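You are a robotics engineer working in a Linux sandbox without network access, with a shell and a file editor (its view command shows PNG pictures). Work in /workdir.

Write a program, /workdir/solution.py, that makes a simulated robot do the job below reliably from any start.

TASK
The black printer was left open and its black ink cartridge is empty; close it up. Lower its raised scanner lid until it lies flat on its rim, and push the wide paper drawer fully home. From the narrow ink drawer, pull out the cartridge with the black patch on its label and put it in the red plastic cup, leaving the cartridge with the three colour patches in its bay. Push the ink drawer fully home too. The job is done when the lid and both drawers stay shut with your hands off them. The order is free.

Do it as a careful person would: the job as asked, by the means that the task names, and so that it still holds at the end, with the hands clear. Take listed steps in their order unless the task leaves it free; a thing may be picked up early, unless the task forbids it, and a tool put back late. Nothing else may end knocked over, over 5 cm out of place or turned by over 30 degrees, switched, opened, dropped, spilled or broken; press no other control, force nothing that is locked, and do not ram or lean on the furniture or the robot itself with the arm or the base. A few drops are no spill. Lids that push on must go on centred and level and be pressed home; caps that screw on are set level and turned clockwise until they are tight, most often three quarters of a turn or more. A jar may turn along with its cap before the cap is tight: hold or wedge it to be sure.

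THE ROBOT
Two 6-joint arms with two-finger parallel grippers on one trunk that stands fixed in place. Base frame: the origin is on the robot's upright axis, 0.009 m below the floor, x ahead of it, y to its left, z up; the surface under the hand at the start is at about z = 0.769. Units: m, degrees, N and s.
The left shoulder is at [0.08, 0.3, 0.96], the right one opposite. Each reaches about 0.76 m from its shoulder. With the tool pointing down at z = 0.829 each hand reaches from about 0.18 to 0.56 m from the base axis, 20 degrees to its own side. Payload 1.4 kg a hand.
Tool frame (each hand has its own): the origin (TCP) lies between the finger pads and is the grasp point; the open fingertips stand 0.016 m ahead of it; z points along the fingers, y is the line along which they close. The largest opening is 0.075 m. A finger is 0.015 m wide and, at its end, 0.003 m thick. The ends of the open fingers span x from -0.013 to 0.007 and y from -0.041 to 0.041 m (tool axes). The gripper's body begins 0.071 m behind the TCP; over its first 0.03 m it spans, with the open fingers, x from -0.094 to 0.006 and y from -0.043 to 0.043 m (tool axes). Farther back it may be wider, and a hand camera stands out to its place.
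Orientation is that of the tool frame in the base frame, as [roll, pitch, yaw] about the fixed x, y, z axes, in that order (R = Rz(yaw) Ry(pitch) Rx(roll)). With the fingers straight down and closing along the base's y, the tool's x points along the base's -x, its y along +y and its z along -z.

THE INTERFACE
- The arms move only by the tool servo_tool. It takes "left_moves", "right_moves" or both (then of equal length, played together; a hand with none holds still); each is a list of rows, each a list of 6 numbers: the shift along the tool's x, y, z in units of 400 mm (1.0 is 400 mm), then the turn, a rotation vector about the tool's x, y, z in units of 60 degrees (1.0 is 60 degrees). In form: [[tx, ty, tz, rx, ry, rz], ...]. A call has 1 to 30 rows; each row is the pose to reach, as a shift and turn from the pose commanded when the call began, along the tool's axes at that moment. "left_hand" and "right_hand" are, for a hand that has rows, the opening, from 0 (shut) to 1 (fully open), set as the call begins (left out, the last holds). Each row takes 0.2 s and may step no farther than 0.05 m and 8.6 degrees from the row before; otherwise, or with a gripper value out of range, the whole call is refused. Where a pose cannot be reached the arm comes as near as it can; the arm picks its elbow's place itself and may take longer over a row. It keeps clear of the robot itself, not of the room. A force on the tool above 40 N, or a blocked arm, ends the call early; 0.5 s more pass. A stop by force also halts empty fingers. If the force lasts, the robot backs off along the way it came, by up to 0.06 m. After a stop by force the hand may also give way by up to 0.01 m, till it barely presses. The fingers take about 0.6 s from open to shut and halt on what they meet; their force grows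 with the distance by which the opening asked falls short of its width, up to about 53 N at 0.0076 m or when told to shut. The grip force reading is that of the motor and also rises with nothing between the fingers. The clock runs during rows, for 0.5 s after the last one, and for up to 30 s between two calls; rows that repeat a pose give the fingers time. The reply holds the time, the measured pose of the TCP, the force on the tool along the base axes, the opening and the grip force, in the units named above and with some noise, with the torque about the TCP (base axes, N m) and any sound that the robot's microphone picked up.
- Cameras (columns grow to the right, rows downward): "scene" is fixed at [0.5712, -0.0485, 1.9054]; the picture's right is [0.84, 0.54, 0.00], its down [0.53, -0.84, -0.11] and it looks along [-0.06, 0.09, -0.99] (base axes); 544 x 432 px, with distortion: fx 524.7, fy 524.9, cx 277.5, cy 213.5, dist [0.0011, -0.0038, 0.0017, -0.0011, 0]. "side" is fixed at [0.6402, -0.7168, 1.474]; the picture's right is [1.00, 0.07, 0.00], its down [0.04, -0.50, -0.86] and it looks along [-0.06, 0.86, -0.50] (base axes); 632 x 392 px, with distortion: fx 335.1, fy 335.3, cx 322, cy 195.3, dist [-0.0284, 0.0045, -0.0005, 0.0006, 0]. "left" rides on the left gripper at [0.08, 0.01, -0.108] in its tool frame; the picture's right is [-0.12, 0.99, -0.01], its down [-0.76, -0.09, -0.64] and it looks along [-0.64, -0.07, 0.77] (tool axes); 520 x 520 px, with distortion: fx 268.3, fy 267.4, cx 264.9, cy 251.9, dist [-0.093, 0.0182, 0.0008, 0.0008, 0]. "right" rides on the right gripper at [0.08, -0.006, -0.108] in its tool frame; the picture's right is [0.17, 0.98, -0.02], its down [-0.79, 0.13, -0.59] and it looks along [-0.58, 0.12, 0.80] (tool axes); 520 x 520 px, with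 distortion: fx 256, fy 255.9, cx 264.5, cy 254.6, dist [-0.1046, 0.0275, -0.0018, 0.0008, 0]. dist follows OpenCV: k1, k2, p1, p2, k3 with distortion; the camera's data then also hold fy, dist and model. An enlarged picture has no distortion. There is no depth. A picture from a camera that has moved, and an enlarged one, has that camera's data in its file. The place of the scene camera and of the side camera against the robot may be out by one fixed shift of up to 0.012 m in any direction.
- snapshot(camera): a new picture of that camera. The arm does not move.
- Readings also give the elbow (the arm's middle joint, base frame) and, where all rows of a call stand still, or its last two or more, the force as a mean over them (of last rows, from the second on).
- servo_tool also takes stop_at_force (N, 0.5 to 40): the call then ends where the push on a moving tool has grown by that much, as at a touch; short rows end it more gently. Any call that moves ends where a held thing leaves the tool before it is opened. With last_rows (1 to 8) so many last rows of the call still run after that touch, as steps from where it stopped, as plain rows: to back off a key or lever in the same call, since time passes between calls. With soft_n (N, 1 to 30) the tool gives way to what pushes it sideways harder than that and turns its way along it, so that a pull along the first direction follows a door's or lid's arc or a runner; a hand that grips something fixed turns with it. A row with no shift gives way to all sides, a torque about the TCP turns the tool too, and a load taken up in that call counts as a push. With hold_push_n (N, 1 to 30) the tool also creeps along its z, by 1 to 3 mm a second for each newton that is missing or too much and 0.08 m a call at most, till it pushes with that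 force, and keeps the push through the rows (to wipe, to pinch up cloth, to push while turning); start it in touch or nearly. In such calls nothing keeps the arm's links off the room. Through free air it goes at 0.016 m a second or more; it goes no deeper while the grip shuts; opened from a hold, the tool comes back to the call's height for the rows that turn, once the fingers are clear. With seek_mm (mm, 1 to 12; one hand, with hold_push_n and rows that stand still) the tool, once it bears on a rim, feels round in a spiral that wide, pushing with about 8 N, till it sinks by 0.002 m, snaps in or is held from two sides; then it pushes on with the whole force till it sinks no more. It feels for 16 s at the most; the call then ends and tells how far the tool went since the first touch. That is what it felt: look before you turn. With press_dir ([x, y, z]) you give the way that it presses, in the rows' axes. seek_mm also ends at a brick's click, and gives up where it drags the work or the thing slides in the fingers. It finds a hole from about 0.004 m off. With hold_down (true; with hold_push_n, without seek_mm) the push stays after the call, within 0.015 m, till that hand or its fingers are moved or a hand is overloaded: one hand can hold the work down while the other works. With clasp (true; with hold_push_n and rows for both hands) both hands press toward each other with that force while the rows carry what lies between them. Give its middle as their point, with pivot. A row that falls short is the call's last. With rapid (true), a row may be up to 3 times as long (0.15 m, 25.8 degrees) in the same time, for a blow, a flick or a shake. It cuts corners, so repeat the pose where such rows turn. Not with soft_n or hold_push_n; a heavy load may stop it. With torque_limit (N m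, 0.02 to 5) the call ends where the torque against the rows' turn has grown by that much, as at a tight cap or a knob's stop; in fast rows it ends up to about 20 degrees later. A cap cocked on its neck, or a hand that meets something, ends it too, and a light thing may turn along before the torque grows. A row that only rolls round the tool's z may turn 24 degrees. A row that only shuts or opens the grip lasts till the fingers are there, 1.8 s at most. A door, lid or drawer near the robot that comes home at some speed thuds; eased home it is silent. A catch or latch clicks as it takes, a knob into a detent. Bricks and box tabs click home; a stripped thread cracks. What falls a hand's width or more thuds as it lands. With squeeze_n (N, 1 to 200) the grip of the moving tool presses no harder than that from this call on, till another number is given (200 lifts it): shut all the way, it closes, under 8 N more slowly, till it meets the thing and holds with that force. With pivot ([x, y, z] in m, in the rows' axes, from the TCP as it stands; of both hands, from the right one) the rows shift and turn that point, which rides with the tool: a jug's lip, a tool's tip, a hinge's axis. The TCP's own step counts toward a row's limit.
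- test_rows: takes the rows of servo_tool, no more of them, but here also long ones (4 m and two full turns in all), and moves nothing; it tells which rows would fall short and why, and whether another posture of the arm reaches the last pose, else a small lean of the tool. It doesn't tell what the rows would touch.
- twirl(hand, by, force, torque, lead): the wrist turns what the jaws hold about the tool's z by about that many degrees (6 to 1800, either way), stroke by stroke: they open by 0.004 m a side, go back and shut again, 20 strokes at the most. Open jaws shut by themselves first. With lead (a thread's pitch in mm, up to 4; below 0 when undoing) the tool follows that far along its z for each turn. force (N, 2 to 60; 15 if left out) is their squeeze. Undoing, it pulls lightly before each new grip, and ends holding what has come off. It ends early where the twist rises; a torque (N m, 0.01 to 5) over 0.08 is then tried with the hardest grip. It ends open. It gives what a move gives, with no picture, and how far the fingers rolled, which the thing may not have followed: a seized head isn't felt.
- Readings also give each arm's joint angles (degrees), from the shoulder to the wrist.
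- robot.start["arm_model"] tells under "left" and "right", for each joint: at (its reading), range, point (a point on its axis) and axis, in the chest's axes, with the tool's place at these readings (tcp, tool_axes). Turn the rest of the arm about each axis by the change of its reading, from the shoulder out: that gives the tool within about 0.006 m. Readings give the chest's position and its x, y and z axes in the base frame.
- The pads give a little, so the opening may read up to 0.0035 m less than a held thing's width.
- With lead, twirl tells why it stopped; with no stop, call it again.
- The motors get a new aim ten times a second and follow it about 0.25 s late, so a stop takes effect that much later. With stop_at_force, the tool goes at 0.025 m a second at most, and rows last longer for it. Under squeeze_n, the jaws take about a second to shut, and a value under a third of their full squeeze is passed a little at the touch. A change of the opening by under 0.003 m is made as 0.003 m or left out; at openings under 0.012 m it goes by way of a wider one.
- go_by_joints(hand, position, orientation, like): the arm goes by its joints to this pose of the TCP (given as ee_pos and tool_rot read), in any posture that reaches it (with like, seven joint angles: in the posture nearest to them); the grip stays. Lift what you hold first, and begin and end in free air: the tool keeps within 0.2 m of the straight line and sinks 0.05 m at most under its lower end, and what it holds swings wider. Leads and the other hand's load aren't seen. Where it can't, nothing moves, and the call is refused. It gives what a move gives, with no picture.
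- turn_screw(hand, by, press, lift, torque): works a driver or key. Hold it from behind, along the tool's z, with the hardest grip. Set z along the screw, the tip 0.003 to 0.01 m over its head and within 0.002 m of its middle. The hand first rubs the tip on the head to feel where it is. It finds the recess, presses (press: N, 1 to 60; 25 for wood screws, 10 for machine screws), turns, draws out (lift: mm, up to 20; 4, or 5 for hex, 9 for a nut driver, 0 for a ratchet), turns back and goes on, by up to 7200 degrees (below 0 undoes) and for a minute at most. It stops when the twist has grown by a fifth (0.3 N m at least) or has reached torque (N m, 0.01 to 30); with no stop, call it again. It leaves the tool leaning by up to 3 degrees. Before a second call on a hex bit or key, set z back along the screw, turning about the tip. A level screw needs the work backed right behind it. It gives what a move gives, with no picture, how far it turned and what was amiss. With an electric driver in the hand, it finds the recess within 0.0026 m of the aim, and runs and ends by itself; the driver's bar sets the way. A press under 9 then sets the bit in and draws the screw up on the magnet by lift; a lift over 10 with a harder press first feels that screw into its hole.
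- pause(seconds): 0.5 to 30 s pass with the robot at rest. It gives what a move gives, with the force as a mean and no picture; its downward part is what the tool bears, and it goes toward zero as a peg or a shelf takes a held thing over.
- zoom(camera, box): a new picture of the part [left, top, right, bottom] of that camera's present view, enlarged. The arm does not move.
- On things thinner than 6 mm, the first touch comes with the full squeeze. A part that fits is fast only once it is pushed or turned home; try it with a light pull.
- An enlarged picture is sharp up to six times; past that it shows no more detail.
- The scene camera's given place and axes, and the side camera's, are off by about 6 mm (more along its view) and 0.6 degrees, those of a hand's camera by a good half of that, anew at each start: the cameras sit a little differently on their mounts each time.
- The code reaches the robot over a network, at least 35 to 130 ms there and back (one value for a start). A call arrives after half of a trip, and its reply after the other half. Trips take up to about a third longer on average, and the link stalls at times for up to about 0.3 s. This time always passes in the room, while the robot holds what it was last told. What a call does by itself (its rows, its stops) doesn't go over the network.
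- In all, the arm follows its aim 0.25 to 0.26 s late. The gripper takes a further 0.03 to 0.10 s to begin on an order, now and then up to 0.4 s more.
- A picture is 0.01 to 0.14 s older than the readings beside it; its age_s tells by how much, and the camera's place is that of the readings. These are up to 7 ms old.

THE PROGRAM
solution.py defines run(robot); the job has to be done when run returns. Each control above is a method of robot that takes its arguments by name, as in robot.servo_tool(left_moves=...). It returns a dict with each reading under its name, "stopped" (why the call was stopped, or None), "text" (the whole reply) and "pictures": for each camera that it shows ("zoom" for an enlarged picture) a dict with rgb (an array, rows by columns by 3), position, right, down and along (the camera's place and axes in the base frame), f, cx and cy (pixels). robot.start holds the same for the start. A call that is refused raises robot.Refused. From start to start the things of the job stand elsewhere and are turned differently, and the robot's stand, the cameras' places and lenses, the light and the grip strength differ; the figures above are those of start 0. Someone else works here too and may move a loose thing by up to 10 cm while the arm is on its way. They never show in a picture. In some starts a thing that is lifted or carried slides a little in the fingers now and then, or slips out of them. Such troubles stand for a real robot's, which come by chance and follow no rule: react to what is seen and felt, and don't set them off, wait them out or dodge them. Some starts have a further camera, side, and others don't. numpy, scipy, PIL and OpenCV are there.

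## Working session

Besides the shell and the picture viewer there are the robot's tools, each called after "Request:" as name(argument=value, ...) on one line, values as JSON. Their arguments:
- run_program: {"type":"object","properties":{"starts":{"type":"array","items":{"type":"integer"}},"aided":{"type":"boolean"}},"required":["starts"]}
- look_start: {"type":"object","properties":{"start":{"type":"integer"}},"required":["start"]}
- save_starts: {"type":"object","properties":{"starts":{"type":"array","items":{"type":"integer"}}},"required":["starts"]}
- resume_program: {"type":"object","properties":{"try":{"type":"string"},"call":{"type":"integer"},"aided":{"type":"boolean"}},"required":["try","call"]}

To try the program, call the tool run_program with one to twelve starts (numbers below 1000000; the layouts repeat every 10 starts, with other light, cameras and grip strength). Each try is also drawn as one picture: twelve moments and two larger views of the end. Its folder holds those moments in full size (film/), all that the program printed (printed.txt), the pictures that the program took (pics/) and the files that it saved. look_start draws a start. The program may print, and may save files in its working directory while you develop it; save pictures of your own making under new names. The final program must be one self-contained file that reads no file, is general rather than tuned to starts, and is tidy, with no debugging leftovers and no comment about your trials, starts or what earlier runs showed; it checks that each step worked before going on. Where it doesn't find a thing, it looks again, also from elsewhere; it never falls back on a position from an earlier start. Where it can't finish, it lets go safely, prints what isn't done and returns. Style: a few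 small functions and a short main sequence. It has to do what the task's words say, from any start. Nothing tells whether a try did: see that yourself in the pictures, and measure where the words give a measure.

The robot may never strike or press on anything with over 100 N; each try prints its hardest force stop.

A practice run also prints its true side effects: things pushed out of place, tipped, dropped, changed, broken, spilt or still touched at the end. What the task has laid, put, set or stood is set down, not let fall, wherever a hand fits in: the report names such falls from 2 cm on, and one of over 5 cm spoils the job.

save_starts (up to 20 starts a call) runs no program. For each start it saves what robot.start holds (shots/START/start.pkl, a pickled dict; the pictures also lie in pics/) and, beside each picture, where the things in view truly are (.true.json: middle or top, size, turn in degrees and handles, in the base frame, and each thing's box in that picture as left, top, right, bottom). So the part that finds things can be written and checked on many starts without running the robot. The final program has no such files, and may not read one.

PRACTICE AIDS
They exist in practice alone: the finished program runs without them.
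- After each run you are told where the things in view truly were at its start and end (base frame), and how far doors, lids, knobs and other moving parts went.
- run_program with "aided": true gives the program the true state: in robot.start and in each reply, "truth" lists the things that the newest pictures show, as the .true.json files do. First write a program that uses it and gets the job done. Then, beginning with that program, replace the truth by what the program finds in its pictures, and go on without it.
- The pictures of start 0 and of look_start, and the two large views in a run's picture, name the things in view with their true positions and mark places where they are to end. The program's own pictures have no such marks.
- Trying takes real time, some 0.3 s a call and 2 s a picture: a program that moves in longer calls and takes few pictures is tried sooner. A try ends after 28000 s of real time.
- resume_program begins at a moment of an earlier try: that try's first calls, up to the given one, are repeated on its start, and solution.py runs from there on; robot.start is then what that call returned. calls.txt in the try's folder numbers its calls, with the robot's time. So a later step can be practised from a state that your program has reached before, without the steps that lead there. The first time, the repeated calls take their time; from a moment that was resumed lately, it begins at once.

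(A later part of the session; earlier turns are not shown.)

```bash
cd /workdir; mkdir -p dev tmp; cat > dev/common.py <<'E'
import pickle, json, glob, os, numpy as np, cv2
from PIL import Image
def load(s):
    st=pickle.load(open(f'/workdir/shots/{s}/start.pkl','rb'))
    T={}
    for f in glob.glob(f'/workdir/shots/{s}/pics/*.true.json'):
        for t in json.load(open(f))['things']:
            T.setdefault(t['name'],t)
    return st,T
def sheet(ims,cols,name,labels=None):
    h=max(i.shape[0] for i in ims); w=max(i.shape[1] for i in ims)
    rows=(len(ims)+cols-1)//cols
    S=np.zeros((rows*h,cols*w,3),np.uint8)
    for k,i in enumerate(ims):
        if i.ndim==2: i=np.dstack([i]*3)
        i=np.ascontiguousarray(i).copy()
        if labels: cv2.putText(i,str(labels[k]),(5,20),0,0.7,(255,255,0),2)
        S[k//cols*h:k//cols*h+i.shape[0],k%cols*w:k%cols*w+i.shape[1]]=i
    Image.fromarray(S).save('/workdir/tmp/'+name)
def gam(i,g=0.6):
    return (255*(i/255.)**g).astype(np.uint8)
E
cd dev; python3 -c "
from common import *
for s in range(20):
    st,T=load(s)
    print('---',s,list(st['pictures']), st['left_ee_pos'], st['right_ee_pos'], st['pictures']['scene']['position'], st['pictures']['scene']['f'], st['pictures']['scene']['rgb'].shape)
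    for n in ['printer scanner lid','printer paper drawer','printer ink drawer','black ink cartridge','colour ink cartridge','plastic cup','printer power key']:
        t=T.get(n)
        if t: print('  ',n[-14:],{k:v for k,v in t.items() if k not in('name','box','moves','shut_open','tilt')})
    print('  ',[ (n,t['centre']) for n,t in T.items() if 'printer' not in n and 'ink' not in n and n not in('plastic cup','stack of copy paper')])
sheet([gam(load(s)[0]['pictures']['scene']['rgb'],0.7) for s in range(9)],3,'a.png',list(range(9)))
"
```

```text
--- 0 ['scene', 'right', 'left', 'side'] [0.3981, 0.3009, 0.8855] [0.397, -0.2974, 0.8842] [ 0.5712 -0.0485  1.9054] 524.7 (432, 544, 3)
   er scanner lid {'centre': [0.826, 0.171, 0.982], 'handles': [[0.686, 0.168, 1.057]], 'axis': [-0.02, 1.0, 0.0], 'pivot': [0.969, 0.174, 0.904], 'now': 28.0}
   r paper drawer {'centre': [0.707, 0.168, 0.779], 'handles': [[0.545, 0.165, 0.783]], 'axis': [-1.0, -0.02, 0.0], 'now': 0.08}
   ter ink drawer {'centre': [0.611, 0.009, 0.802], 'handles': [[0.544, 0.008, 0.809]], 'axis': [-1.0, -0.02, 0.0], 'now': 0.0966}
    ink cartridge {'centre': [0.606, 0.025, 0.812], 'size': [0.022, 0.052, 0.046], 'yaw': 91.0, 'foot_top_z': [0.789, 0.835]}
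    ink cartridge {'centre': [0.607, -0.006, 0.812], 'size': [0.022, 0.052, 0.046], 'yaw': -89.0, 'foot_top_z': [0.789, 0.835]}
   plastic cup {'centre': [0.565, -0.203, 0.803], 'size': [0.075, 0.074, 0.068], 'yaw': 39.0, 'foot_top_z': [0.769, 0.837]}
   nter power key {'centre': [0.623, 0.278, 0.876], 'axis': [0.41, 0.01, -0.91], 'now': -0.0}
   [('power adapter', [0.401, 0.422, 0.707]), ('black tape roll', [0.544, 0.503, 0.692]), ('wooden plaque', [0.421, 0.595, 0.681])]
--- 1 ['scene', 'right', 'left', 'side'] [0.3967, 0.3008, 0.8852] [0.397, -0.3018, 0.8845] [ 0.3292 -0.095   1.9068] 410.6 (432, 544, 3)
   er scanner lid {'centre': [0.735, 0.192, 0.979], 'handles': [[0.596, 0.189, 1.056]], 'axis': [-0.02, 1.0, 0.0], 'pivot': [0.878, 0.195, 0.9], 'now': 28.5}
   r paper drawer {'centre': [0.616, 0.189, 0.775], 'handles': [[0.454, 0.186, 0.779]], 'axis': [-1.0, -0.02, 0.0], 'now': 0.08}
   ter ink drawer {'centre': [0.523, 0.031, 0.797], 'handles': [[0.456, 0.029, 0.805]], 'axis': [-1.0, -0.02, 0.0], 'now': 0.0932}
    ink cartridge {'centre': [0.519, 0.046, 0.808], 'size': [0.022, 0.052, 0.046], 'yaw': -89.0, 'foot_top_z': [0.785, 0.831]}
   plastic cup {'centre': [0.396, -0.27, 0.799], 'size': [0.08, 0.078, 0.068], 'yaw': 66.0, 'foot_top_z': [0.765, 0.833]}
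   nter power key {'centre': [0.532, 0.3, 0.872], 'axis': [0.41, 0.01, -0.91], 'now': -0.0}
   [('power adapter', [0.344, 0.439, 0.686]), ('statement envelope', [0.651, -0.36, 0.766]), ('black tape roll', [0.452, 0.524, 0.688])]
--- 2 ['scene', 'right', 'left', 'side'] [0.3932, 0.3027, 0.8891] [0.3971, -0.2996, 0.8845] [0.262  0.1193 1.9043] 431.4 (432, 544, 3)
   er scanner lid {'centre': [0.759, 0.171, 0.983], 'handles': [[0.622, 0.184, 1.062]], 'axis': [0.1, 1.0, 0.0], 'pivot': [0.899, 0.157, 0.9], 'now': 30.0}
   r paper drawer {'centre': [0.638, 0.182, 0.775], 'handles': [[0.477, 0.198, 0.779]], 'axis': [-1.0, 0.1, 0.0], 'now': 0.08}
   ter ink drawer {'centre': [0.527, 0.035, 0.797], 'handles': [[0.46, 0.042, 0.805]], 'axis': [-1.0, 0.1, 0.0], 'now': 0.0933}
    ink cartridge {'centre': [0.525, 0.051, 0.808], 'size': [0.022, 0.052, 0.046], 'yaw': -96.0, 'foot_top_z': [0.785, 0.831]}
    ink cartridge {'centre': [0.522, 0.021, 0.808], 'size': [0.022, 0.052, 0.046], 'yaw': -96.0, 'foot_top_z': [0.785, 0.831]}
   plastic cup {'centre': [0.33, -0.215, 0.799], 'size': [0.077, 0.075, 0.069], 'yaw': -56.0, 'foot_top_z': [0.765, 0.834]}
   nter power key {'centre': [0.568, 0.302, 0.872], 'axis': [0.4, -0.04, -0.91], 'now': -0.0}
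   [('power adapter', [0.35, 0.451, 0.707]), ('perforated monitor riser', [0.673, -0.303, 0.821]), ('statement envelope', [0.7, -0.339, 0.766])]
--- 3 ['scene', 'right', 'left', 'side'] [0.3979, 0.2987, 0.8848] [0.3973, -0.3, 0.8842] [ 0.1366 -0.0543  1.8335] 357.3 (432, 544, 3)
   er scanner lid {'centre': [0.704, 0.101, 0.976], 'handles': [[0.563, 0.097, 1.049]], 'axis': [-0.03, 1.0, 0.0], 'pivot': [0.848, 0.105, 0.901], 'now': 27.1}
   r paper drawer {'centre': [0.587, 0.098, 0.776], 'handles': [[0.424, 0.094, 0.78]], 'axis': [-1.0, -0.03, 0.0], 'now': 0.08}
   ter ink drawer {'centre': [0.492, -0.061, 0.798], 'handles': [[0.425, -0.063, 0.806]], 'axis': [-1.0, -0.03, 0.0], 'now': 0.0961}
    ink cartridge {'centre': [0.487, -0.046, 0.809], 'size': [0.022, 0.052, 0.046], 'yaw': 92.0, 'foot_top_z': [0.786, 0.832]}
    ink cartridge {'centre': [0.488, -0.077, 0.809], 'size': [0.022, 0.052, 0.046], 'yaw': -88.0, 'foot_top_z': [0.786, 0.832]}
   plastic cup {'centre': [0.318, -0.129, 0.8], 'size': [0.078, 0.076, 0.068], 'yaw': 23.0, 'foot_top_z': [0.766, 0.833]}
   nter power key {'centre': [0.502, 0.208, 0.873], 'axis': [0.41, 0.01, -0.91], 'now': -0.0}
   [('power adapter', [0.298, 0.364, 0.709]), ('black tape roll', [0.421, 0.432, 0.688]), ('statement envelope', [0.61, -0.434, 0.767])]
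--- 4 ['scene', 'right', 'left', 'side'] [0.3978, 0.299, 0.8843] [0.3964, -0.3004, 0.8839] [ 0.0874 -0.0606  2.1297] 583.1 (432, 544, 3)
   er scanner lid {'centre': [0.815, 0.096, 0.97], 'handles': [[0.678, 0.109, 1.05]], 'axis': [0.09, 1.0, 0.0], 'pivot': [0.955, 0.083, 0.888], 'now': 30.0}
   r paper drawer {'centre': [0.694, 0.107, 0.763], 'handles': [[0.533, 0.122, 0.767]], 'axis': [-1.0, 0.09, 0.0], 'now': 0.08}
   ter ink drawer {'centre': [0.585, -0.04, 0.785], 'handles': [[0.518, -0.034, 0.793]], 'axis': [-1.0, 0.09, 0.0], 'now': 0.0929}
    ink cartridge {'centre': [0.582, -0.025, 0.796], 'size': [0.022, 0.052, 0.046], 'yaw': -95.0, 'foot_top_z': [0.773, 0.819]}
    ink cartridge {'centre': [0.579, -0.055, 0.796], 'size': [0.022, 0.052, 0.046], 'yaw': -95.0, 'foot_top_z': [0.773, 0.819]}
   plastic cup {'centre': [0.469, -0.156, 0.787], 'size': [0.076, 0.074, 0.068], 'yaw': -142.0, 'foot_top_z': [0.753, 0.821]}
   nter power key {'centre': [0.623, 0.226, 0.86], 'axis': [0.41, -0.04, -0.91], 'now': -0.0}
   [('power adapter', [0.457, 0.397, 0.673]), ('black tape roll', [0.57, 0.458, 0.676]), ('perforated monitor riser', [0.714, -0.394, 0.808]), ('statement envelope', [0.69, -0.405, 0.754])]
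--- 5 ['scene', 'right', 'left', 'side'] [0.3971, 0.3005, 0.8853] [0.3968, -0.302, 0.8844] [0.266  0.3837 2.0143] 508.7 (432, 544, 3)
   er scanner lid {'centre': [0.397, 0.694, 0.999], 'handles': [[0.314, 0.595, 1.092]], 'axis': [-0.76, 0.65, 0.0], 'pivot': [0.483, 0.794, 0.903], 'now': 35.5}
   r paper drawer {'centre': [0.313, 0.594, 0.778], 'handles': [[0.209, 0.47, 0.782]], 'axis': [-0.65, -0.76, 0.0], 'now': 0.08}
   ter ink drawer {'centre': [0.367, 0.415, 0.8], 'handles': [[0.324, 0.363, 0.808]], 'axis': [-0.65, -0.76, 0.0], 'now': 0.1}
    ink cartridge {'centre': [0.352, 0.421, 0.811], 'size': [0.022, 0.052, 0.046], 'yaw': 140.0, 'foot_top_z': [0.788, 0.834]}
    ink cartridge {'centre': [0.376, 0.401, 0.811], 'size': [0.022, 0.052, 0.046], 'yaw': -40.0, 'foot_top_z': [0.788, 0.834]}
   plastic cup {'centre': [0.371, 0.232, 0.803], 'size': [0.078, 0.076, 0.07], 'yaw': -121.0, 'foot_top_z': [0.768, 0.838]}
   nter power key {'centre': [0.175, 0.604, 0.875], 'axis': [0.26, 0.31, -0.91], 'now': -0.0}
   [('desk pencil drawer', [0.656, 0.119, 0.698])]
--- 6 ['scene', 'right', 'left', 'side'] [0.3968, 0.3025, 0.885] [0.3965, -0.2974, 0.8841] [0.7555 0.0375 1.8896] 464.7 (432, 544, 3)
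   er scanner lid {'centre': [0.849, 0.1, 0.983], 'handles': [[0.715, 0.116, 1.069]], 'axis': [0.11, 0.99, 0.0], 'pivot': [0.985, 0.085, 0.895], 'now': 32.2}
   r paper drawer {'centre': [0.725, 0.114, 0.77], 'handles': [[0.564, 0.133, 0.774]], 'axis': [-0.99, 0.11, 0.0], 'now': 0.08}
   ter ink drawer {'centre': [0.605, -0.03, 0.793], 'handles': [[0.538, -0.022, 0.8]], 'axis': [-0.99, 0.11, 0.0], 'now': 0.1}
    ink cartridge {'centre': [0.602, -0.014, 0.803], 'size': [0.022, 0.052, 0.046], 'yaw': 83.0, 'foot_top_z': [0.78, 0.826]}
    ink cartridge {'centre': [0.599, -0.044, 0.803], 'size': [0.022, 0.052, 0.046], 'yaw': -97.0, 'foot_top_z': [0.78, 0.826]}
   plastic cup {'centre': [0.562, -0.233, 0.795], 'size': [0.078, 0.076, 0.07], 'yaw': 107.0, 'foot_top_z': [0.76, 0.83]}
   nter power key {'centre': [0.656, 0.235, 0.867], 'axis': [0.4, -0.05, -0.91], 'now': -0.0}
   [('power adapter', [0.475, 0.409, 0.681]), ('black tape roll', [0.608, 0.468, 0.682]), ('wooden plaque', [0.499, 0.576, 0.672]), ('perforated monitor riser', [0.735, -0.467, 0.814])]
--- 7 ['scene', 'right', 'left', 'side'] [0.3983, 0.3025, 0.8854] [0.397, -0.2995, 0.8844] [0.6712 0.0663 1.8678] 501.4 (432, 544, 3)
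   er scanner lid {'centre': [0.766, 0.2, 0.99], 'handles': [[0.632, 0.193, 1.075]], 'axis': [-0.05, 1.0, 0.0], 'pivot': [0.903, 0.207, 0.902], 'now': 32.3}
   r paper drawer {'centre': [0.641, 0.194, 0.777], 'handles': [[0.479, 0.186, 0.781]], 'axis': [-1.0, -0.05, 0.0], 'now': 0.08}
   ter ink drawer {'centre': [0.554, 0.032, 0.799], 'handles': [[0.486, 0.029, 0.807]], 'axis': [-1.0, -0.05, 0.0], 'now': 0.0925}
    ink cartridge {'centre': [0.549, 0.047, 0.81], 'size': [0.022, 0.052, 0.046], 'yaw': -87.0, 'foot_top_z': [0.787, 0.833]}
    ink cartridge {'centre': [0.55, 0.017, 0.81], 'size': [0.022, 0.052, 0.046], 'yaw': -87.0, 'foot_top_z': [0.787, 0.833]}
   plastic cup {'centre': [0.51, -0.16, 0.801], 'size': [0.077, 0.075, 0.069], 'yaw': 95.0, 'foot_top_z': [0.767, 0.835]}
   nter power key {'centre': [0.554, 0.301, 0.874], 'axis': [0.41, 0.02, -0.91], 'now': -0.0}
   [('power adapter', [0.336, 0.444, 0.687]), ('black tape roll', [0.468, 0.524, 0.69])]
--- 8 ['scene', 'right', 'left', 'side'] [0.3979, 0.3, 0.8857] [0.3978, -0.299, 0.8844] [0.2605 0.3534 2.0351] 556.1 (432, 544, 3)
   er scanner lid {'centre': [0.383, 0.735, 0.991], 'handles': [[0.299, 0.634, 1.081]], 'axis': [-0.77, 0.64, 0.0], 'pivot': [0.469, 0.838, 0.898], 'now': 34.2}
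   r paper drawer {'centre': [0.301, 0.637, 0.773], 'handles': [[0.197, 0.512, 0.777]], 'axis': [-0.64, -0.77, 0.0], 'now': 0.08}
   ter ink drawer {'centre': [0.356, 0.457, 0.796], 'handles': [[0.313, 0.406, 0.803]], 'axis': [-0.64, -0.77, 0.0], 'now': 0.1}
    ink cartridge {'centre': [0.341, 0.464, 0.806], 'size': [0.022, 0.052, 0.046], 'yaw': 140.0, 'foot_top_z': [0.783, 0.829]}
    ink cartridge {'centre': [0.365, 0.444, 0.806], 'size': [0.022, 0.052, 0.046], 'yaw': -40.0, 'foot_top_z': [0.783, 0.829]}
   plastic cup {'centre': [0.398, 0.233, 0.797], 'size': [0.075, 0.073, 0.068], 'yaw': 151.0, 'foot_top_z': [0.763, 0.832]}
   nter power key {'centre': [0.163, 0.646, 0.87], 'axis': [0.26, 0.31, -0.91], 'now': -0.0}
   [('desk pencil drawer', [0.646, 0.163, 0.694]), ('perforated monitor riser', [0.781, 0.325, 0.818])]
--- 9 ['scene', 'right', 'left', 'side'] [0.3967, 0.301, 0.8859] [0.3976, -0.3025, 0.8852] [0.2899 0.1228 1.9119] 530.3 (432, 544, 3)
   er scanner lid {'centre': [0.817, -0.041, 0.965], 'handles': [[0.719, 0.065, 1.033]], 'axis': [0.73, 0.68, 0.0], 'pivot': [0.916, -0.148, 0.894], 'now': 25.1}
   r paper drawer {'centre': [0.739, 0.044, 0.769], 'handles': [[0.629, 0.163, 0.773]], 'axis': [-0.68, 0.73, 0.0], 'now': 0.08}
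   ter ink drawer {'centre': [0.554, 0.013, 0.791], 'handles': [[0.508, 0.062, 0.799]], 'axis': [-0.68, 0.73, 0.0], 'now': 0.1}
    ink cartridge {'centre': [0.562, 0.027, 0.802], 'size': [0.022, 0.052, 0.046], 'yaw': 43.0, 'foot_top_z': [0.779, 0.825]}
    ink cartridge {'centre': [0.54, 0.006, 0.802], 'size': [0.022, 0.052, 0.046], 'yaw': -137.0, 'foot_top_z': [0.779, 0.825]}
   plastic cup {'centre': [0.346, -0.123, 0.795], 'size': [0.076, 0.074, 0.071], 'yaw': -28.0, 'foot_top_z': [0.759, 0.83]}
   nter power key {'centre': [0.766, 0.18, 0.866], 'axis': [0.28, -0.3, -0.91], 'now': -0.0}
   [('perforated monitor riser', [0.438, -0.355, 0.812]), ('statement envelope', [0.393, -0.413, 0.76]), ('power adapter', [0.722, 0.433, 0.704])]
--- 10 ['scene', 'right', 'left', 'side'] [0.3977, 0.3034, 0.8853] [0.3969, -0.3011, 0.884] [0.2625 0.0743 1.8496] 546.6 (432, 544, 3)
   er scanner lid {'centre': [0.826, 0.171, 0.982], 'handles': [[0.686, 0.168, 1.057]], 'axis': [-0.02, 1.0, 0.0], 'pivot': [0.969, 0.174, 0.904], 'now': 28.0}
   r paper drawer {'centre': [0.707, 0.168, 0.779], 'handles': [[0.545, 0.165, 0.783]], 'axis': [-1.0, -0.02, 0.0], 'now': 0.08}
   ter ink drawer {'centre': [0.611, 0.009, 0.802], 'handles': [[0.544, 0.008, 0.809]], 'axis': [-1.0, -0.02, 0.0], 'now': 0.0966}
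    ink cartridge {'centre': [0.606, 0.025, 0.812], 'size': [0.022, 0.052, 0.046], 'yaw': 91.0, 'foot_top_z': [0.789, 0.835]}
    ink cartridge {'centre': [0.607, -0.006, 0.812], 'size': [0.022, 0.052, 0.046], 'yaw': -89.0, 'foot_top_z': [0.789, 0.835]}
   plastic cup {'centre': [0.565, -0.203, 0.803], 'size': [0.075, 0.074, 0.068], 'yaw': 39.0, 'foot_top_z': [0.769, 0.837]}
   nter power key {'centre': [0.623, 0.278, 0.876], 'axis': [0.41, 0.01, -0.91], 'now': -0.0}
   [('power adapter', [0.401, 0.422, 0.707]), ('black tape roll', [0.544, 0.503, 0.692]), ('wooden plaque', [0.421, 0.595, 0.681])]
--- 11 ['scene', 'right', 'left', 'side'] [0.3965, 0.3027, 0.8853] [0.3972, -0.2979, 0.8846] [0.2608 0.1642 1.8822] 501.5 (432, 544, 3)
   er scanner lid {'centre': [0.735, 0.192, 0.979], 'handles': [[0.596, 0.189, 1.056]], 'axis': [-0.02, 1.0, 0.0], 'pivot': [0.878, 0.195, 0.9], 'now': 28.5}
   r paper drawer {'centre': [0.616, 0.189, 0.775], 'handles': [[0.454, 0.186, 0.779]], 'axis': [-1.0, -0.02, 0.0], 'now': 0.08}
   ter ink drawer {'centre': [0.523, 0.031, 0.797], 'handles': [[0.456, 0.029, 0.805]], 'axis': [-1.0, -0.02, 0.0], 'now': 0.0932}
    ink cartridge {'centre': [0.519, 0.046, 0.808], 'size': [0.022, 0.052, 0.046], 'yaw': -89.0, 'foot_top_z': [0.785, 0.831]}
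   plastic cup {'centre': [0.396, -0.27, 0.799], 'size': [0.08, 0.078, 0.068], 'yaw': 66.0, 'foot_top_z': [0.765, 0.833]}
   nter power key {'centre': [0.532, 0.3, 0.872], 'axis': [0.41, 0.01, -0.91], 'now': -0.0}
   [('power adapter', [0.344, 0.439, 0.686]), ('statement envelope', [0.651, -0.36, 0.766]), ('black tape roll', [0.452, 0.524, 0.688])]
--- 12 ['scene', 'right', 'left', 'side'] [0.3941, 0.2974, 0.8905] [0.3972, -0.3, 0.884] [ 0.1983 -0.0369  1.895 ] 365.6 (432, 544, 3)
   er scanner lid {'centre': [0.759, 0.171, 0.983], 'handles': [[0.622, 0.184, 1.062]], 'axis': [0.1, 1.0, 0.0], 'pivot': [0.899, 0.157, 0.9], 'now': 30.0}
   r paper drawer {'centre': [0.638, 0.182, 0.775], 'handles': [[0.477, 0.198, 0.779]], 'axis': [-1.0, 0.1, 0.0], 'now': 0.08}
   ter ink drawer {'centre': [0.527, 0.035, 0.797], 'handles': [[0.46, 0.042, 0.805]], 'axis': [-1.0, 0.1, 0.0], 'now': 0.0933}
    ink cartridge {'centre': [0.525, 0.051, 0.808], 'size': [0.022, 0.052, 0.046], 'yaw': -96.0, 'foot_top_z': [0.785, 0.831]}
    ink cartridge {'centre': [0.522, 0.021, 0.808], 'size': [0.022, 0.052, 0.046], 'yaw': -96.0, 'foot_top_z': [0.785, 0.831]}
   plastic cup {'centre': [0.33, -0.215, 0.799], 'size': [0.077, 0.075, 0.069], 'yaw': -56.0, 'foot_top_z': [0.765, 0.834]}
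   nter power key {'centre': [0.568, 0.302, 0.872], 'axis': [0.4, -0.04, -0.91], 'now': -0.0}
   [('power adapter', [0.35, 0.451, 0.707]), ('perforated monitor riser', [0.673, -0.303, 0.821]), ('statement envelope', [0.7, -0.339, 0.766])]
--- 13 ['scene', 'right', 'left', 'side'] [0.3973, 0.2995, 0.8842] [0.3975, -0.3008, 0.8841] [0.4704 0.0596 1.8682] 412.3 (432, 544, 3)
   er scanner lid {'centre': [0.704, 0.101, 0.976], 'handles': [[0.563, 0.097, 1.049]], 'axis': [-0.03, 1.0, 0.0], 'pivot': [0.848, 0.105, 0.901], 'now': 27.1}
   r paper drawer {'centre': [0.587, 0.098, 0.776], 'handles': [[0.424, 0.094, 0.78]], 'axis': [-1.0, -0.03, 0.0], 'now': 0.08}
   ter ink drawer {'centre': [0.492, -0.061, 0.798], 'handles': [[0.425, -0.063, 0.806]], 'axis': [-1.0, -0.03, 0.0], 'now': 0.0961}
    ink cartridge {'centre': [0.487, -0.046, 0.809], 'size': [0.022, 0.052, 0.046], 'yaw': 92.0, 'foot_top_z': [0.786, 0.832]}
    ink cartridge {'centre': [0.488, -0.077, 0.809], 'size': [0.022, 0.052, 0.046], 'yaw': -88.0, 'foot_top_z': [0.786, 0.832]}
   plastic cup {'centre': [0.318, -0.129, 0.8], 'size': [0.078, 0.076, 0.068], 'yaw': 23.0, 'foot_top_z': [0.766, 0.833]}
   nter power key {'centre': [0.502, 0.208, 0.873], 'axis': [0.41, 0.01, -0.91], 'now': -0.0}
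   [('power adapter', [0.298, 0.364, 0.709]), ('black tape roll', [0.421, 0.432, 0.688]), ('statement envelope', [0.61, -0.434, 0.767])]
--- 14 ['scene', 'right', 'left', 'side'] [0.3978, 0.2989, 0.8849] [0.396, -0.3028, 0.8842] [ 0.6108 -0.1484  1.8478] 534.9 (432, 544, 3)
   er scanner lid {'centre': [0.815, 0.096, 0.97], 'handles': [[0.678, 0.109, 1.05]], 'axis': [0.09, 1.0, 0.0], 'pivot': [0.955, 0.083, 0.888], 'now': 30.0}
   r paper drawer {'centre': [0.694, 0.107, 0.763], 'handles': [[0.533, 0.122, 0.767]], 'axis': [-1.0, 0.09, 0.0], 'now': 0.08}
   ter ink drawer {'centre': [0.585, -0.04, 0.785], 'handles': [[0.518, -0.034, 0.793]], 'axis': [-1.0, 0.09, 0.0], 'now': 0.0929}
    ink cartridge {'centre': [0.582, -0.025, 0.796], 'size': [0.022, 0.052, 0.046], 'yaw': -95.0, 'foot_top_z': [0.773, 0.819]}
    ink cartridge {'centre': [0.579, -0.055, 0.796], 'size': [0.022, 0.052, 0.046], 'yaw': -95.0, 'foot_top_z': [0.773, 0.819]}
   plastic cup {'centre': [0.469, -0.156, 0.787], 'size': [0.076, 0.074, 0.068], 'yaw': -142.0, 'foot_top_z': [0.753, 0.821]}
   nter power key {'centre': [0.623, 0.226, 0.86], 'axis': [0.41, -0.04, -0.91], 'now': -0.0}
   [('power adapter', [0.457, 0.397, 0.673]), ('black tape roll', [0.57, 0.458, 0.676]), ('perforated monitor riser', [0.714, -0.394, 0.808]), ('statement envelope', [0.69, -0.405, 0.754])]
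--- 15 ['scene', 'right', 'left', 'side'] [0.3972, 0.3005, 0.8855] [0.3967, -0.3019, 0.8844] [0.47   0.3507 2.0258] 473.0 (432, 544, 3)
   er scanner lid {'centre': [0.397, 0.694, 0.999], 'handles': [[0.314, 0.595, 1.092]], 'axis': [-0.76, 0.65, 0.0], 'pivot': [0.483, 0.794, 0.903], 'now': 35.5}
   r paper drawer {'centre': [0.313, 0.594, 0.778], 'handles': [[0.209, 0.47, 0.782]], 'axis': [-0.65, -0.76, 0.0], 'now': 0.08}
   ter ink drawer {'centre': [0.367, 0.415, 0.8], 'handles': [[0.324, 0.363, 0.808]], 'axis': [-0.65, -0.76, 0.0], 'now': 0.1}
    ink cartridge {'centre': [0.352, 0.421, 0.811], 'size': [0.022, 0.052, 0.046], 'yaw': 140.0, 'foot_top_z': [0.788, 0.834]}
    ink cartridge {'centre': [0.376, 0.401, 0.811], 'size': [0.022, 0.052, 0.046], 'yaw': -40.0, 'foot_top_z': [0.788, 0.834]}
   plastic cup {'centre': [0.371, 0.232, 0.803], 'size': [0.078, 0.076, 0.07], 'yaw': -121.0, 'foot_top_z': [0.768, 0.838]}
   nter power key {'centre': [0.175, 0.604, 0.875], 'axis': [0.26, 0.31, -0.91], 'now': -0.0}
   [('desk pencil drawer', [0.656, 0.119, 0.698])]
--- 16 ['scene', 'right', 'left', 'side'] [0.3969, 0.3028, 0.8849] [0.3967, -0.2972, 0.8842] [ 0.3844 -0.083   1.8812] 425.0 (432, 544, 3)
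   er scanner lid {'centre': [0.849, 0.1, 0.983], 'handles': [[0.715, 0.116, 1.069]], 'axis': [0.11, 0.99, 0.0], 'pivot': [0.985, 0.085, 0.895], 'now': 32.2}
   r paper drawer {'centre': [0.725, 0.114, 0.77], 'handles': [[0.564, 0.133, 0.774]], 'axis': [-0.99, 0.11, 0.0], 'now': 0.08}
   ter ink drawer {'centre': [0.605, -0.03, 0.793], 'handles': [[0.538, -0.022, 0.8]], 'axis': [-0.99, 0.11, 0.0], 'now': 0.1}
    ink cartridge {'centre': [0.602, -0.014, 0.803], 'size': [0.022, 0.052, 0.046], 'yaw': 83.0, 'foot_top_z': [0.78, 0.826]}
    ink cartridge {'centre': [0.599, -0.044, 0.803], 'size': [0.022, 0.052, 0.046], 'yaw': -97.0, 'foot_top_z': [0.78, 0.826]}
   plastic cup {'centre': [0.562, -0.233, 0.795], 'size': [0.078, 0.076, 0.07], 'yaw': 107.0, 'foot_top_z': [0.76, 0.83]}
   nter power key {'centre': [0.656, 0.235, 0.867], 'axis': [0.4, -0.05, -0.91], 'now': -0.0}
   [('power adapter', [0.475, 0.409, 0.681]), ('black tape roll', [0.608, 0.468, 0.682]), ('wooden plaque', [0.499, 0.576, 0.672]), ('perforated monitor riser', [0.735, -0.467, 0.814])]
--- 17 ['scene', 'right', 'left', 'side'] [0.398, 0.3002, 0.8851] [0.3972, -0.3034, 0.8841] [0.73   0.1593 1.8421] 427.3 (432, 544, 3)
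   er scanner lid {'centre': [0.766, 0.2, 0.99], 'handles': [[0.632, 0.193, 1.075]], 'axis': [-0.05, 1.0, 0.0], 'pivot': [0.903, 0.207, 0.902], 'now': 32.3}
   r paper drawer {'centre': [0.641, 0.194, 0.777], 'handles': [[0.479, 0.186, 0.781]], 'axis': [-1.0, -0.05, 0.0], 'now': 0.08}
   ter ink drawer {'centre': [0.554, 0.032, 0.799], 'handles': [[0.486, 0.029, 0.807]], 'axis': [-1.0, -0.05, 0.0], 'now': 0.0925}
    ink cartridge {'centre': [0.549, 0.047, 0.81], 'size': [0.022, 0.052, 0.046], 'yaw': -87.0, 'foot_top_z': [0.787, 0.833]}
    ink cartridge {'centre': [0.55, 0.017, 0.81], 'size': [0.022, 0.052, 0.046], 'yaw': -87.0, 'foot_top_z': [0.787, 0.833]}
   plastic cup {'centre': [0.51, -0.16, 0.801], 'size': [0.077, 0.075, 0.069], 'yaw': 95.0, 'foot_top_z': [0.767, 0.835]}
   nter power key {'centre': [0.554, 0.301, 0.874], 'axis': [0.41, 0.02, -0.91], 'now': -0.0}
   [('power adapter', [0.336, 0.444, 0.687]), ('black tape roll', [0.468, 0.524, 0.69])]
--- 18 ['scene', 'right', 'left', 'side'] [0.3979, 0.2999, 0.8858] [0.3978, -0.299, 0.8844] [0.37   0.3513 2.0438] 458.3 (432, 544, 3)
   er scanner lid {'centre': [0.383, 0.735, 0.991], 'handles': [[0.299, 0.634, 1.081]], 'axis': [-0.77, 0.64, 0.0], 'pivot': [0.469, 0.838, 0.898], 'now': 34.2}
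   r paper drawer {'centre': [0.301, 0.637, 0.773], 'handles': [[0.197, 0.512, 0.777]], 'axis': [-0.64, -0.77, 0.0], 'now': 0.08}
   ter ink drawer {'centre': [0.356, 0.457, 0.796], 'handles': [[0.313, 0.406, 0.803]], 'axis': [-0.64, -0.77, 0.0], 'now': 0.1}
    ink cartridge {'centre': [0.341, 0.464, 0.806], 'size': [0.022, 0.052, 0.046], 'yaw': 140.0, 'foot_top_z': [0.783, 0.829]}
    ink cartridge {'centre': [0.365, 0.444, 0.806], 'size': [0.022, 0.052, 0.046], 'yaw': -40.0, 'foot_top_z': [0.783, 0.829]}
   plastic cup {'centre': [0.398, 0.233, 0.797], 'size': [0.075, 0.073, 0.068], 'yaw': 151.0, 'foot_top_z': [0.763, 0.832]}
   nter power key {'centre': [0.163, 0.646, 0.87], 'axis': [0.26, 0.31, -0.91], 'now': -0.0}
   [('desk pencil drawer', [0.646, 0.163, 0.694]), ('perforated monitor riser', [0.781, 0.325, 0.818])]
--- 19 ['scene', 'right', 'left', 'side'] [0.3965, 0.3018, 0.8859] [0.3974, -0.3031, 0.8851] [ 0.6201 -0.0535  2.2733] 594.8 (432, 544, 3)
   er scanner lid {'centre': [0.817, -0.041, 0.965], 'handles': [[0.719, 0.065, 1.033]], 'axis': [0.73, 0.68, 0.0], 'pivot': [0.916, -0.148, 0.894], 'now': 25.1}
   r paper drawer {'centre': [0.739, 0.044, 0.769], 'handles': [[0.629, 0.163, 0.773]], 'axis': [-0.68, 0.73, 0.0], 'now': 0.08}
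   ter ink drawer {'centre': [0.554, 0.013, 0.791], 'handles': [[0.508, 0.062, 0.799]], 'axis': [-0.68, 0.73, 0.0], 'now': 0.1}
    ink cartridge {'centre': [0.562, 0.027, 0.802], 'size': [0.022, 0.052, 0.046], 'yaw': 43.0, 'foot_top_z': [0.779, 0.825]}
    ink cartridge {'centre': [0.54, 0.006, 0.802], 'size': [0.022, 0.052, 0.046], 'yaw': -137.0, 'foot_top_z': [0.779, 0.825]}
   plastic cup {'centre': [0.346, -0.123, 0.795], 'size': [0.076, 0.074, 0.071], 'yaw': -28.0, 'foot_top_z': [0.759, 0.83]}
   nter power key {'centre': [0.766, 0.18, 0.866], 'axis': [0.28, -0.3, -0.91], 'now': -0.0}
   [('perforated monitor riser', [0.438, -0.355, 0.812]), ('statement envelope', [0.393, -0.413, 0.76]), ('power adapter', [0.722, 0.433, 0.704])]
```

View /workdir/tmp/a.png

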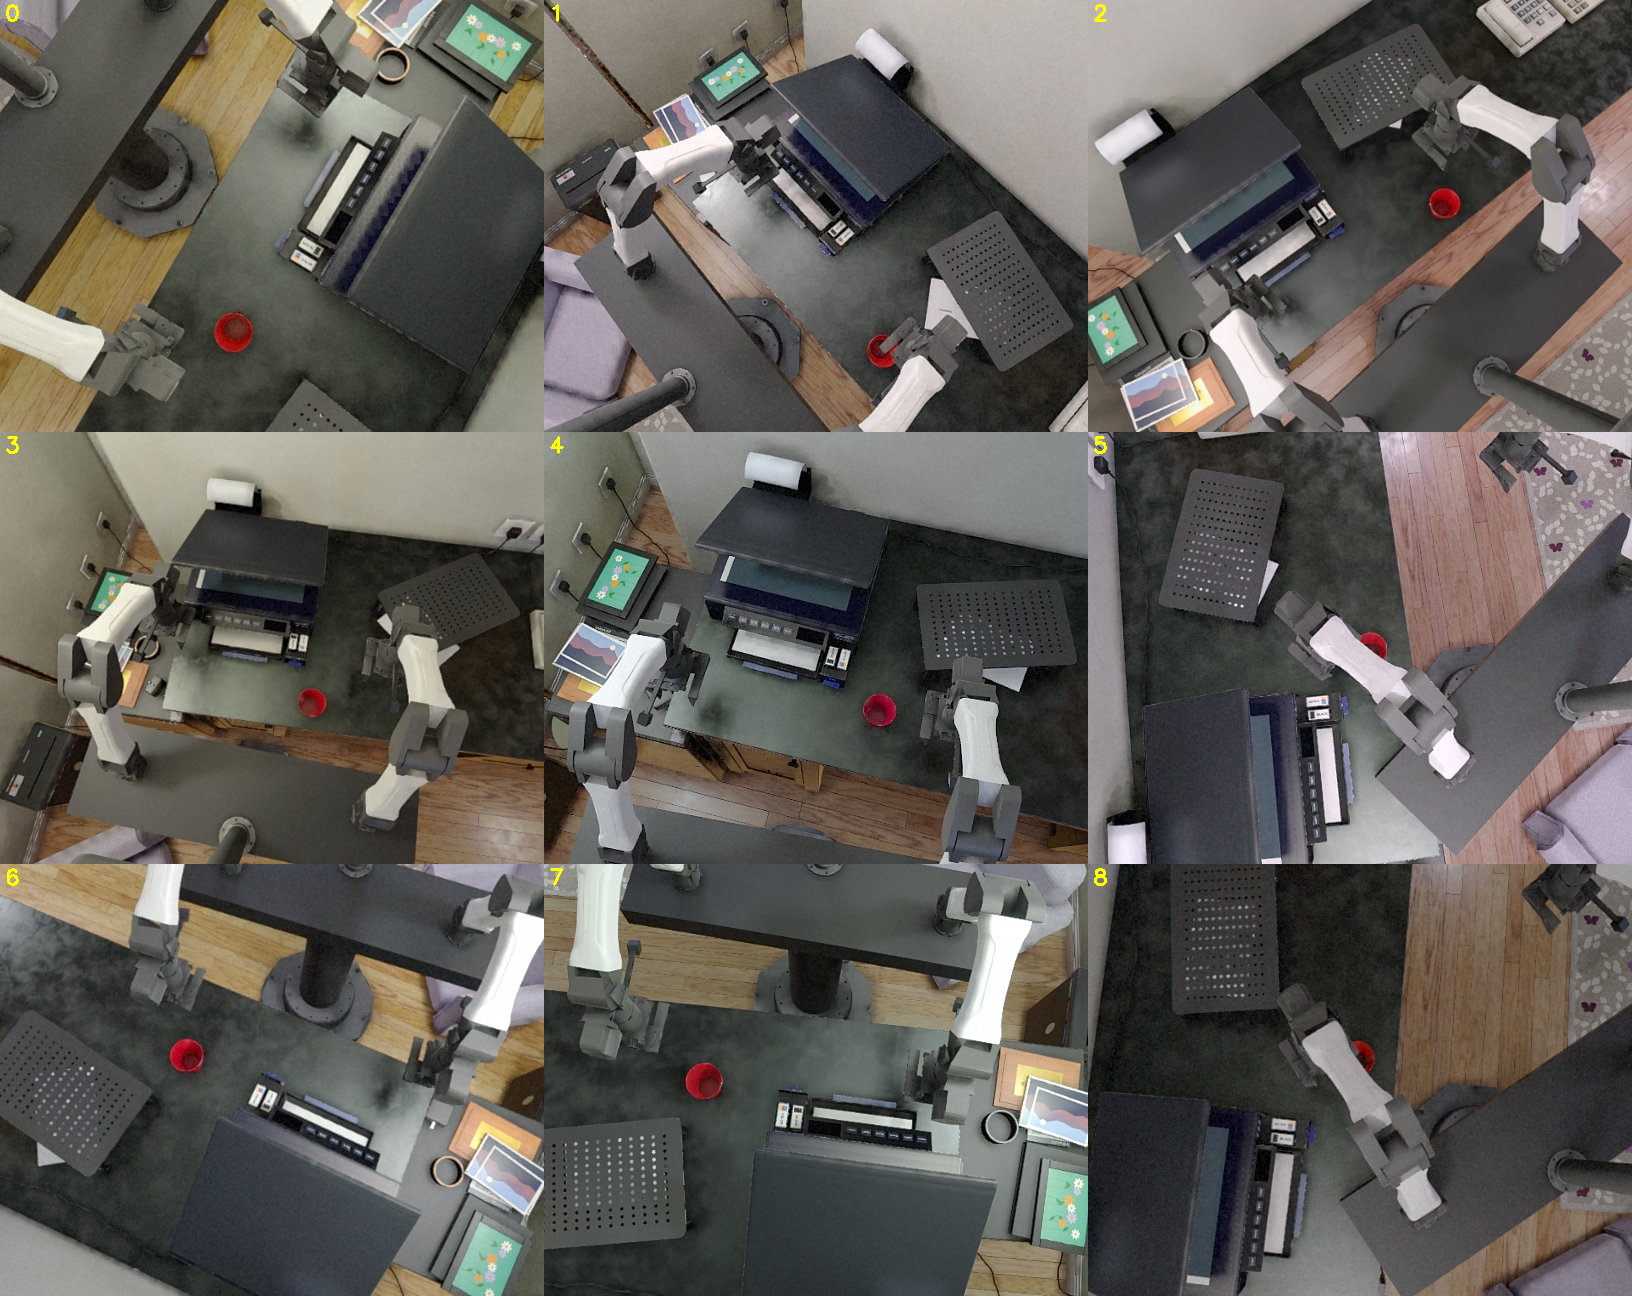

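```bash
cd /workdir/dev; python3 -c "
from common import *
sheet([gam(load(s)[0]['pictures']['side']['rgb'],0.7) for s in [1,2,3,4,5,9,12,13,17]],3,'a.png',[1,2,3,4,5,9,12,13,17])
"
```

```text
(no output)
```

View /workdir/tmp/a.png

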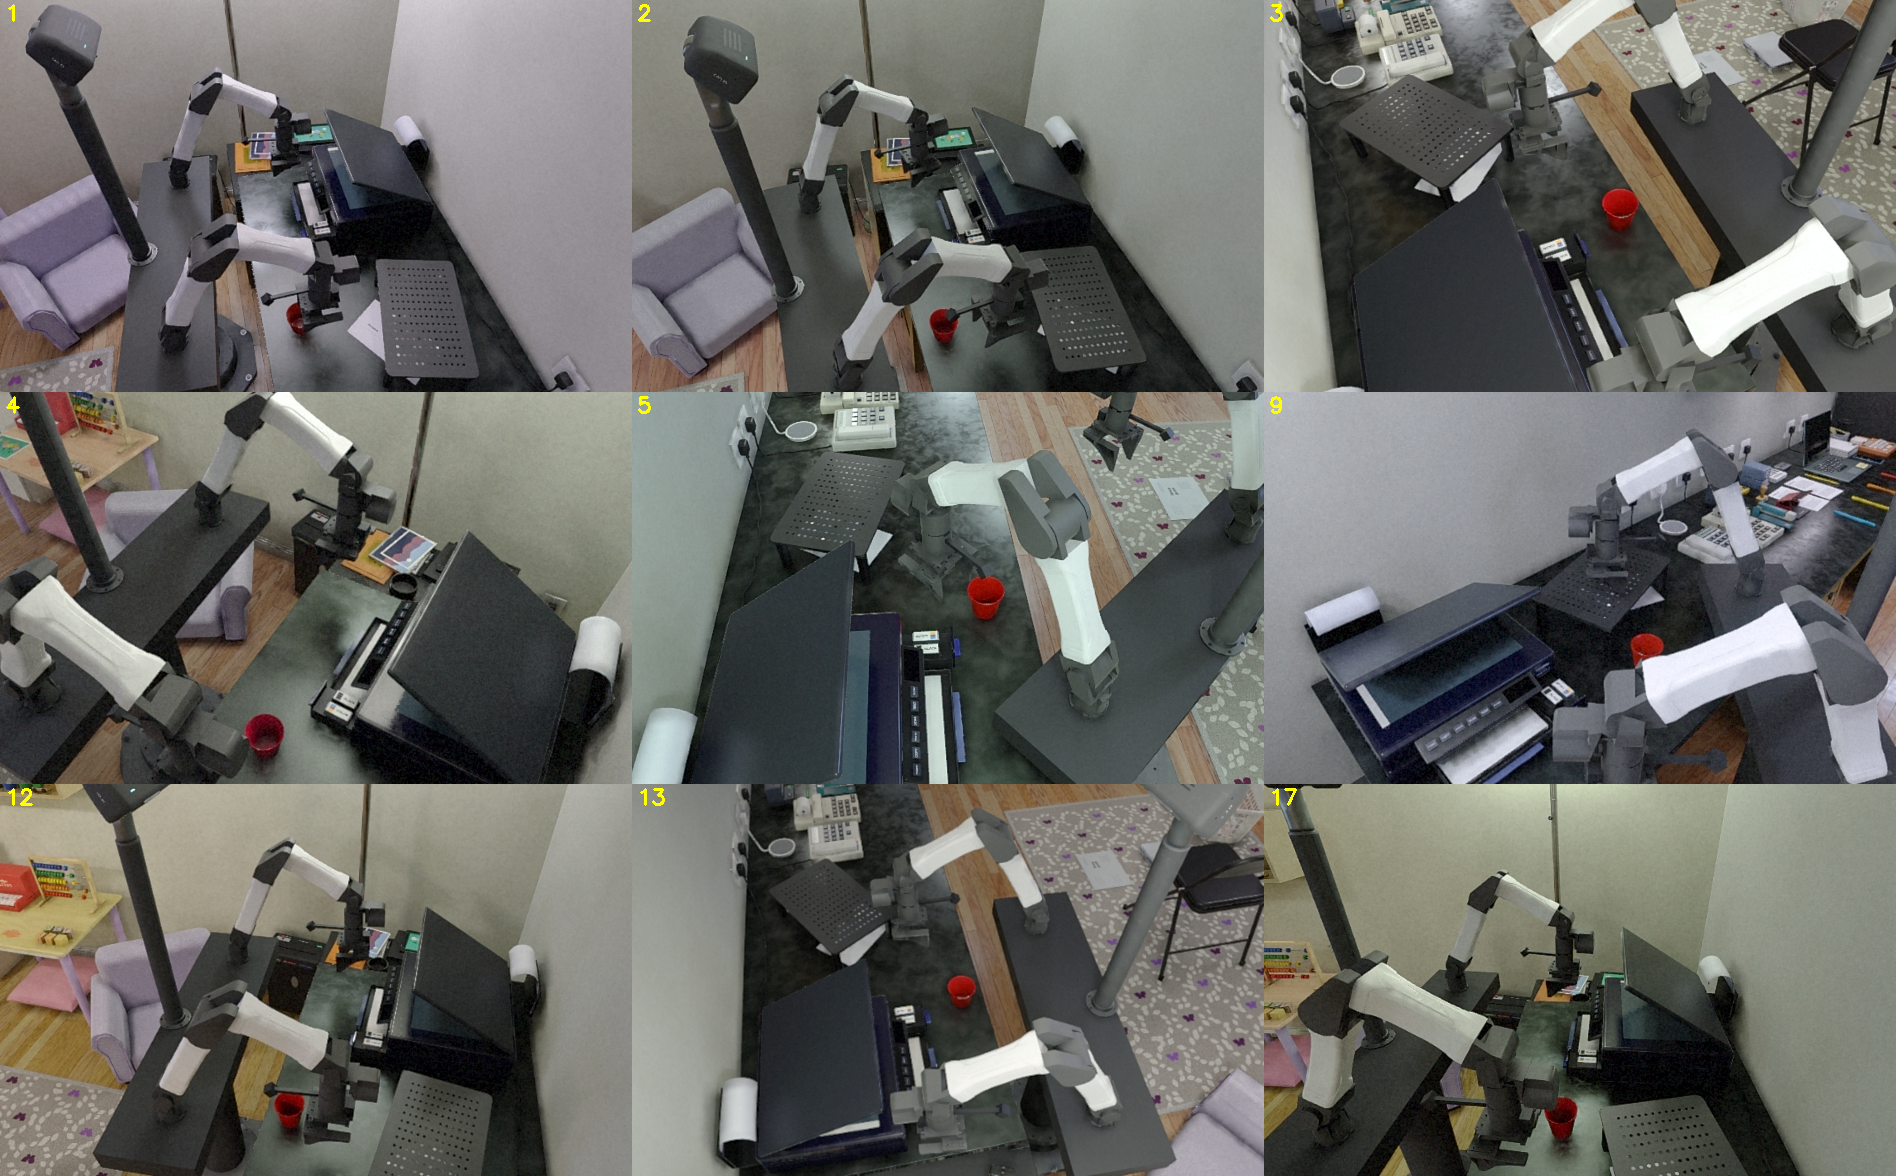

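```bash
cd /workdir; cat > solution.py <<'E'
import numpy as np, cv2, pickle
def project(p,P):
    R=np.array([p['right'],p['down'],p['along']]); q=(np.atleast_2d(P)-p['position'])@R.T
    return np.c_[q[:,0]/q[:,2]*p['f']+p['cx'],q[:,1]/q[:,2]*p['f']+p['cy']]
def run(robot):
    s=robot.start
    print(type(s['truth']))
    T={t['name']:t for t in (s['truth']['things'] if isinstance(s['truth'],dict) else s['truth'])}
    out=[]
    for cam in ['scene','side']:
        p=s['pictures'][cam]
        for P,h in [(T['printer ink drawer']['centre'],45),(T['printer paper drawer']['handles'][0],110),(np.array(s['right_ee_pos'])+[0,0,0.07],70)]:
            u,v=project(p,P)[0]
            H,W=p['rgb'].shape[:2]
            try:
                r=robot.zoom(camera=cam,box=[max(0,int(u-h)),max(0,int(v-h)),min(W,int(u+h)),min(H,int(v+h))])
                z=r['pictures']['zoom']; print(cam,{k:(v if k!='rgb' else v.shape) for k,v in z.items()}, list(r.keys()), r['text'][:300])
            except robot.Refused as e: print('ref',e)
E
```

```text
(no output)
```

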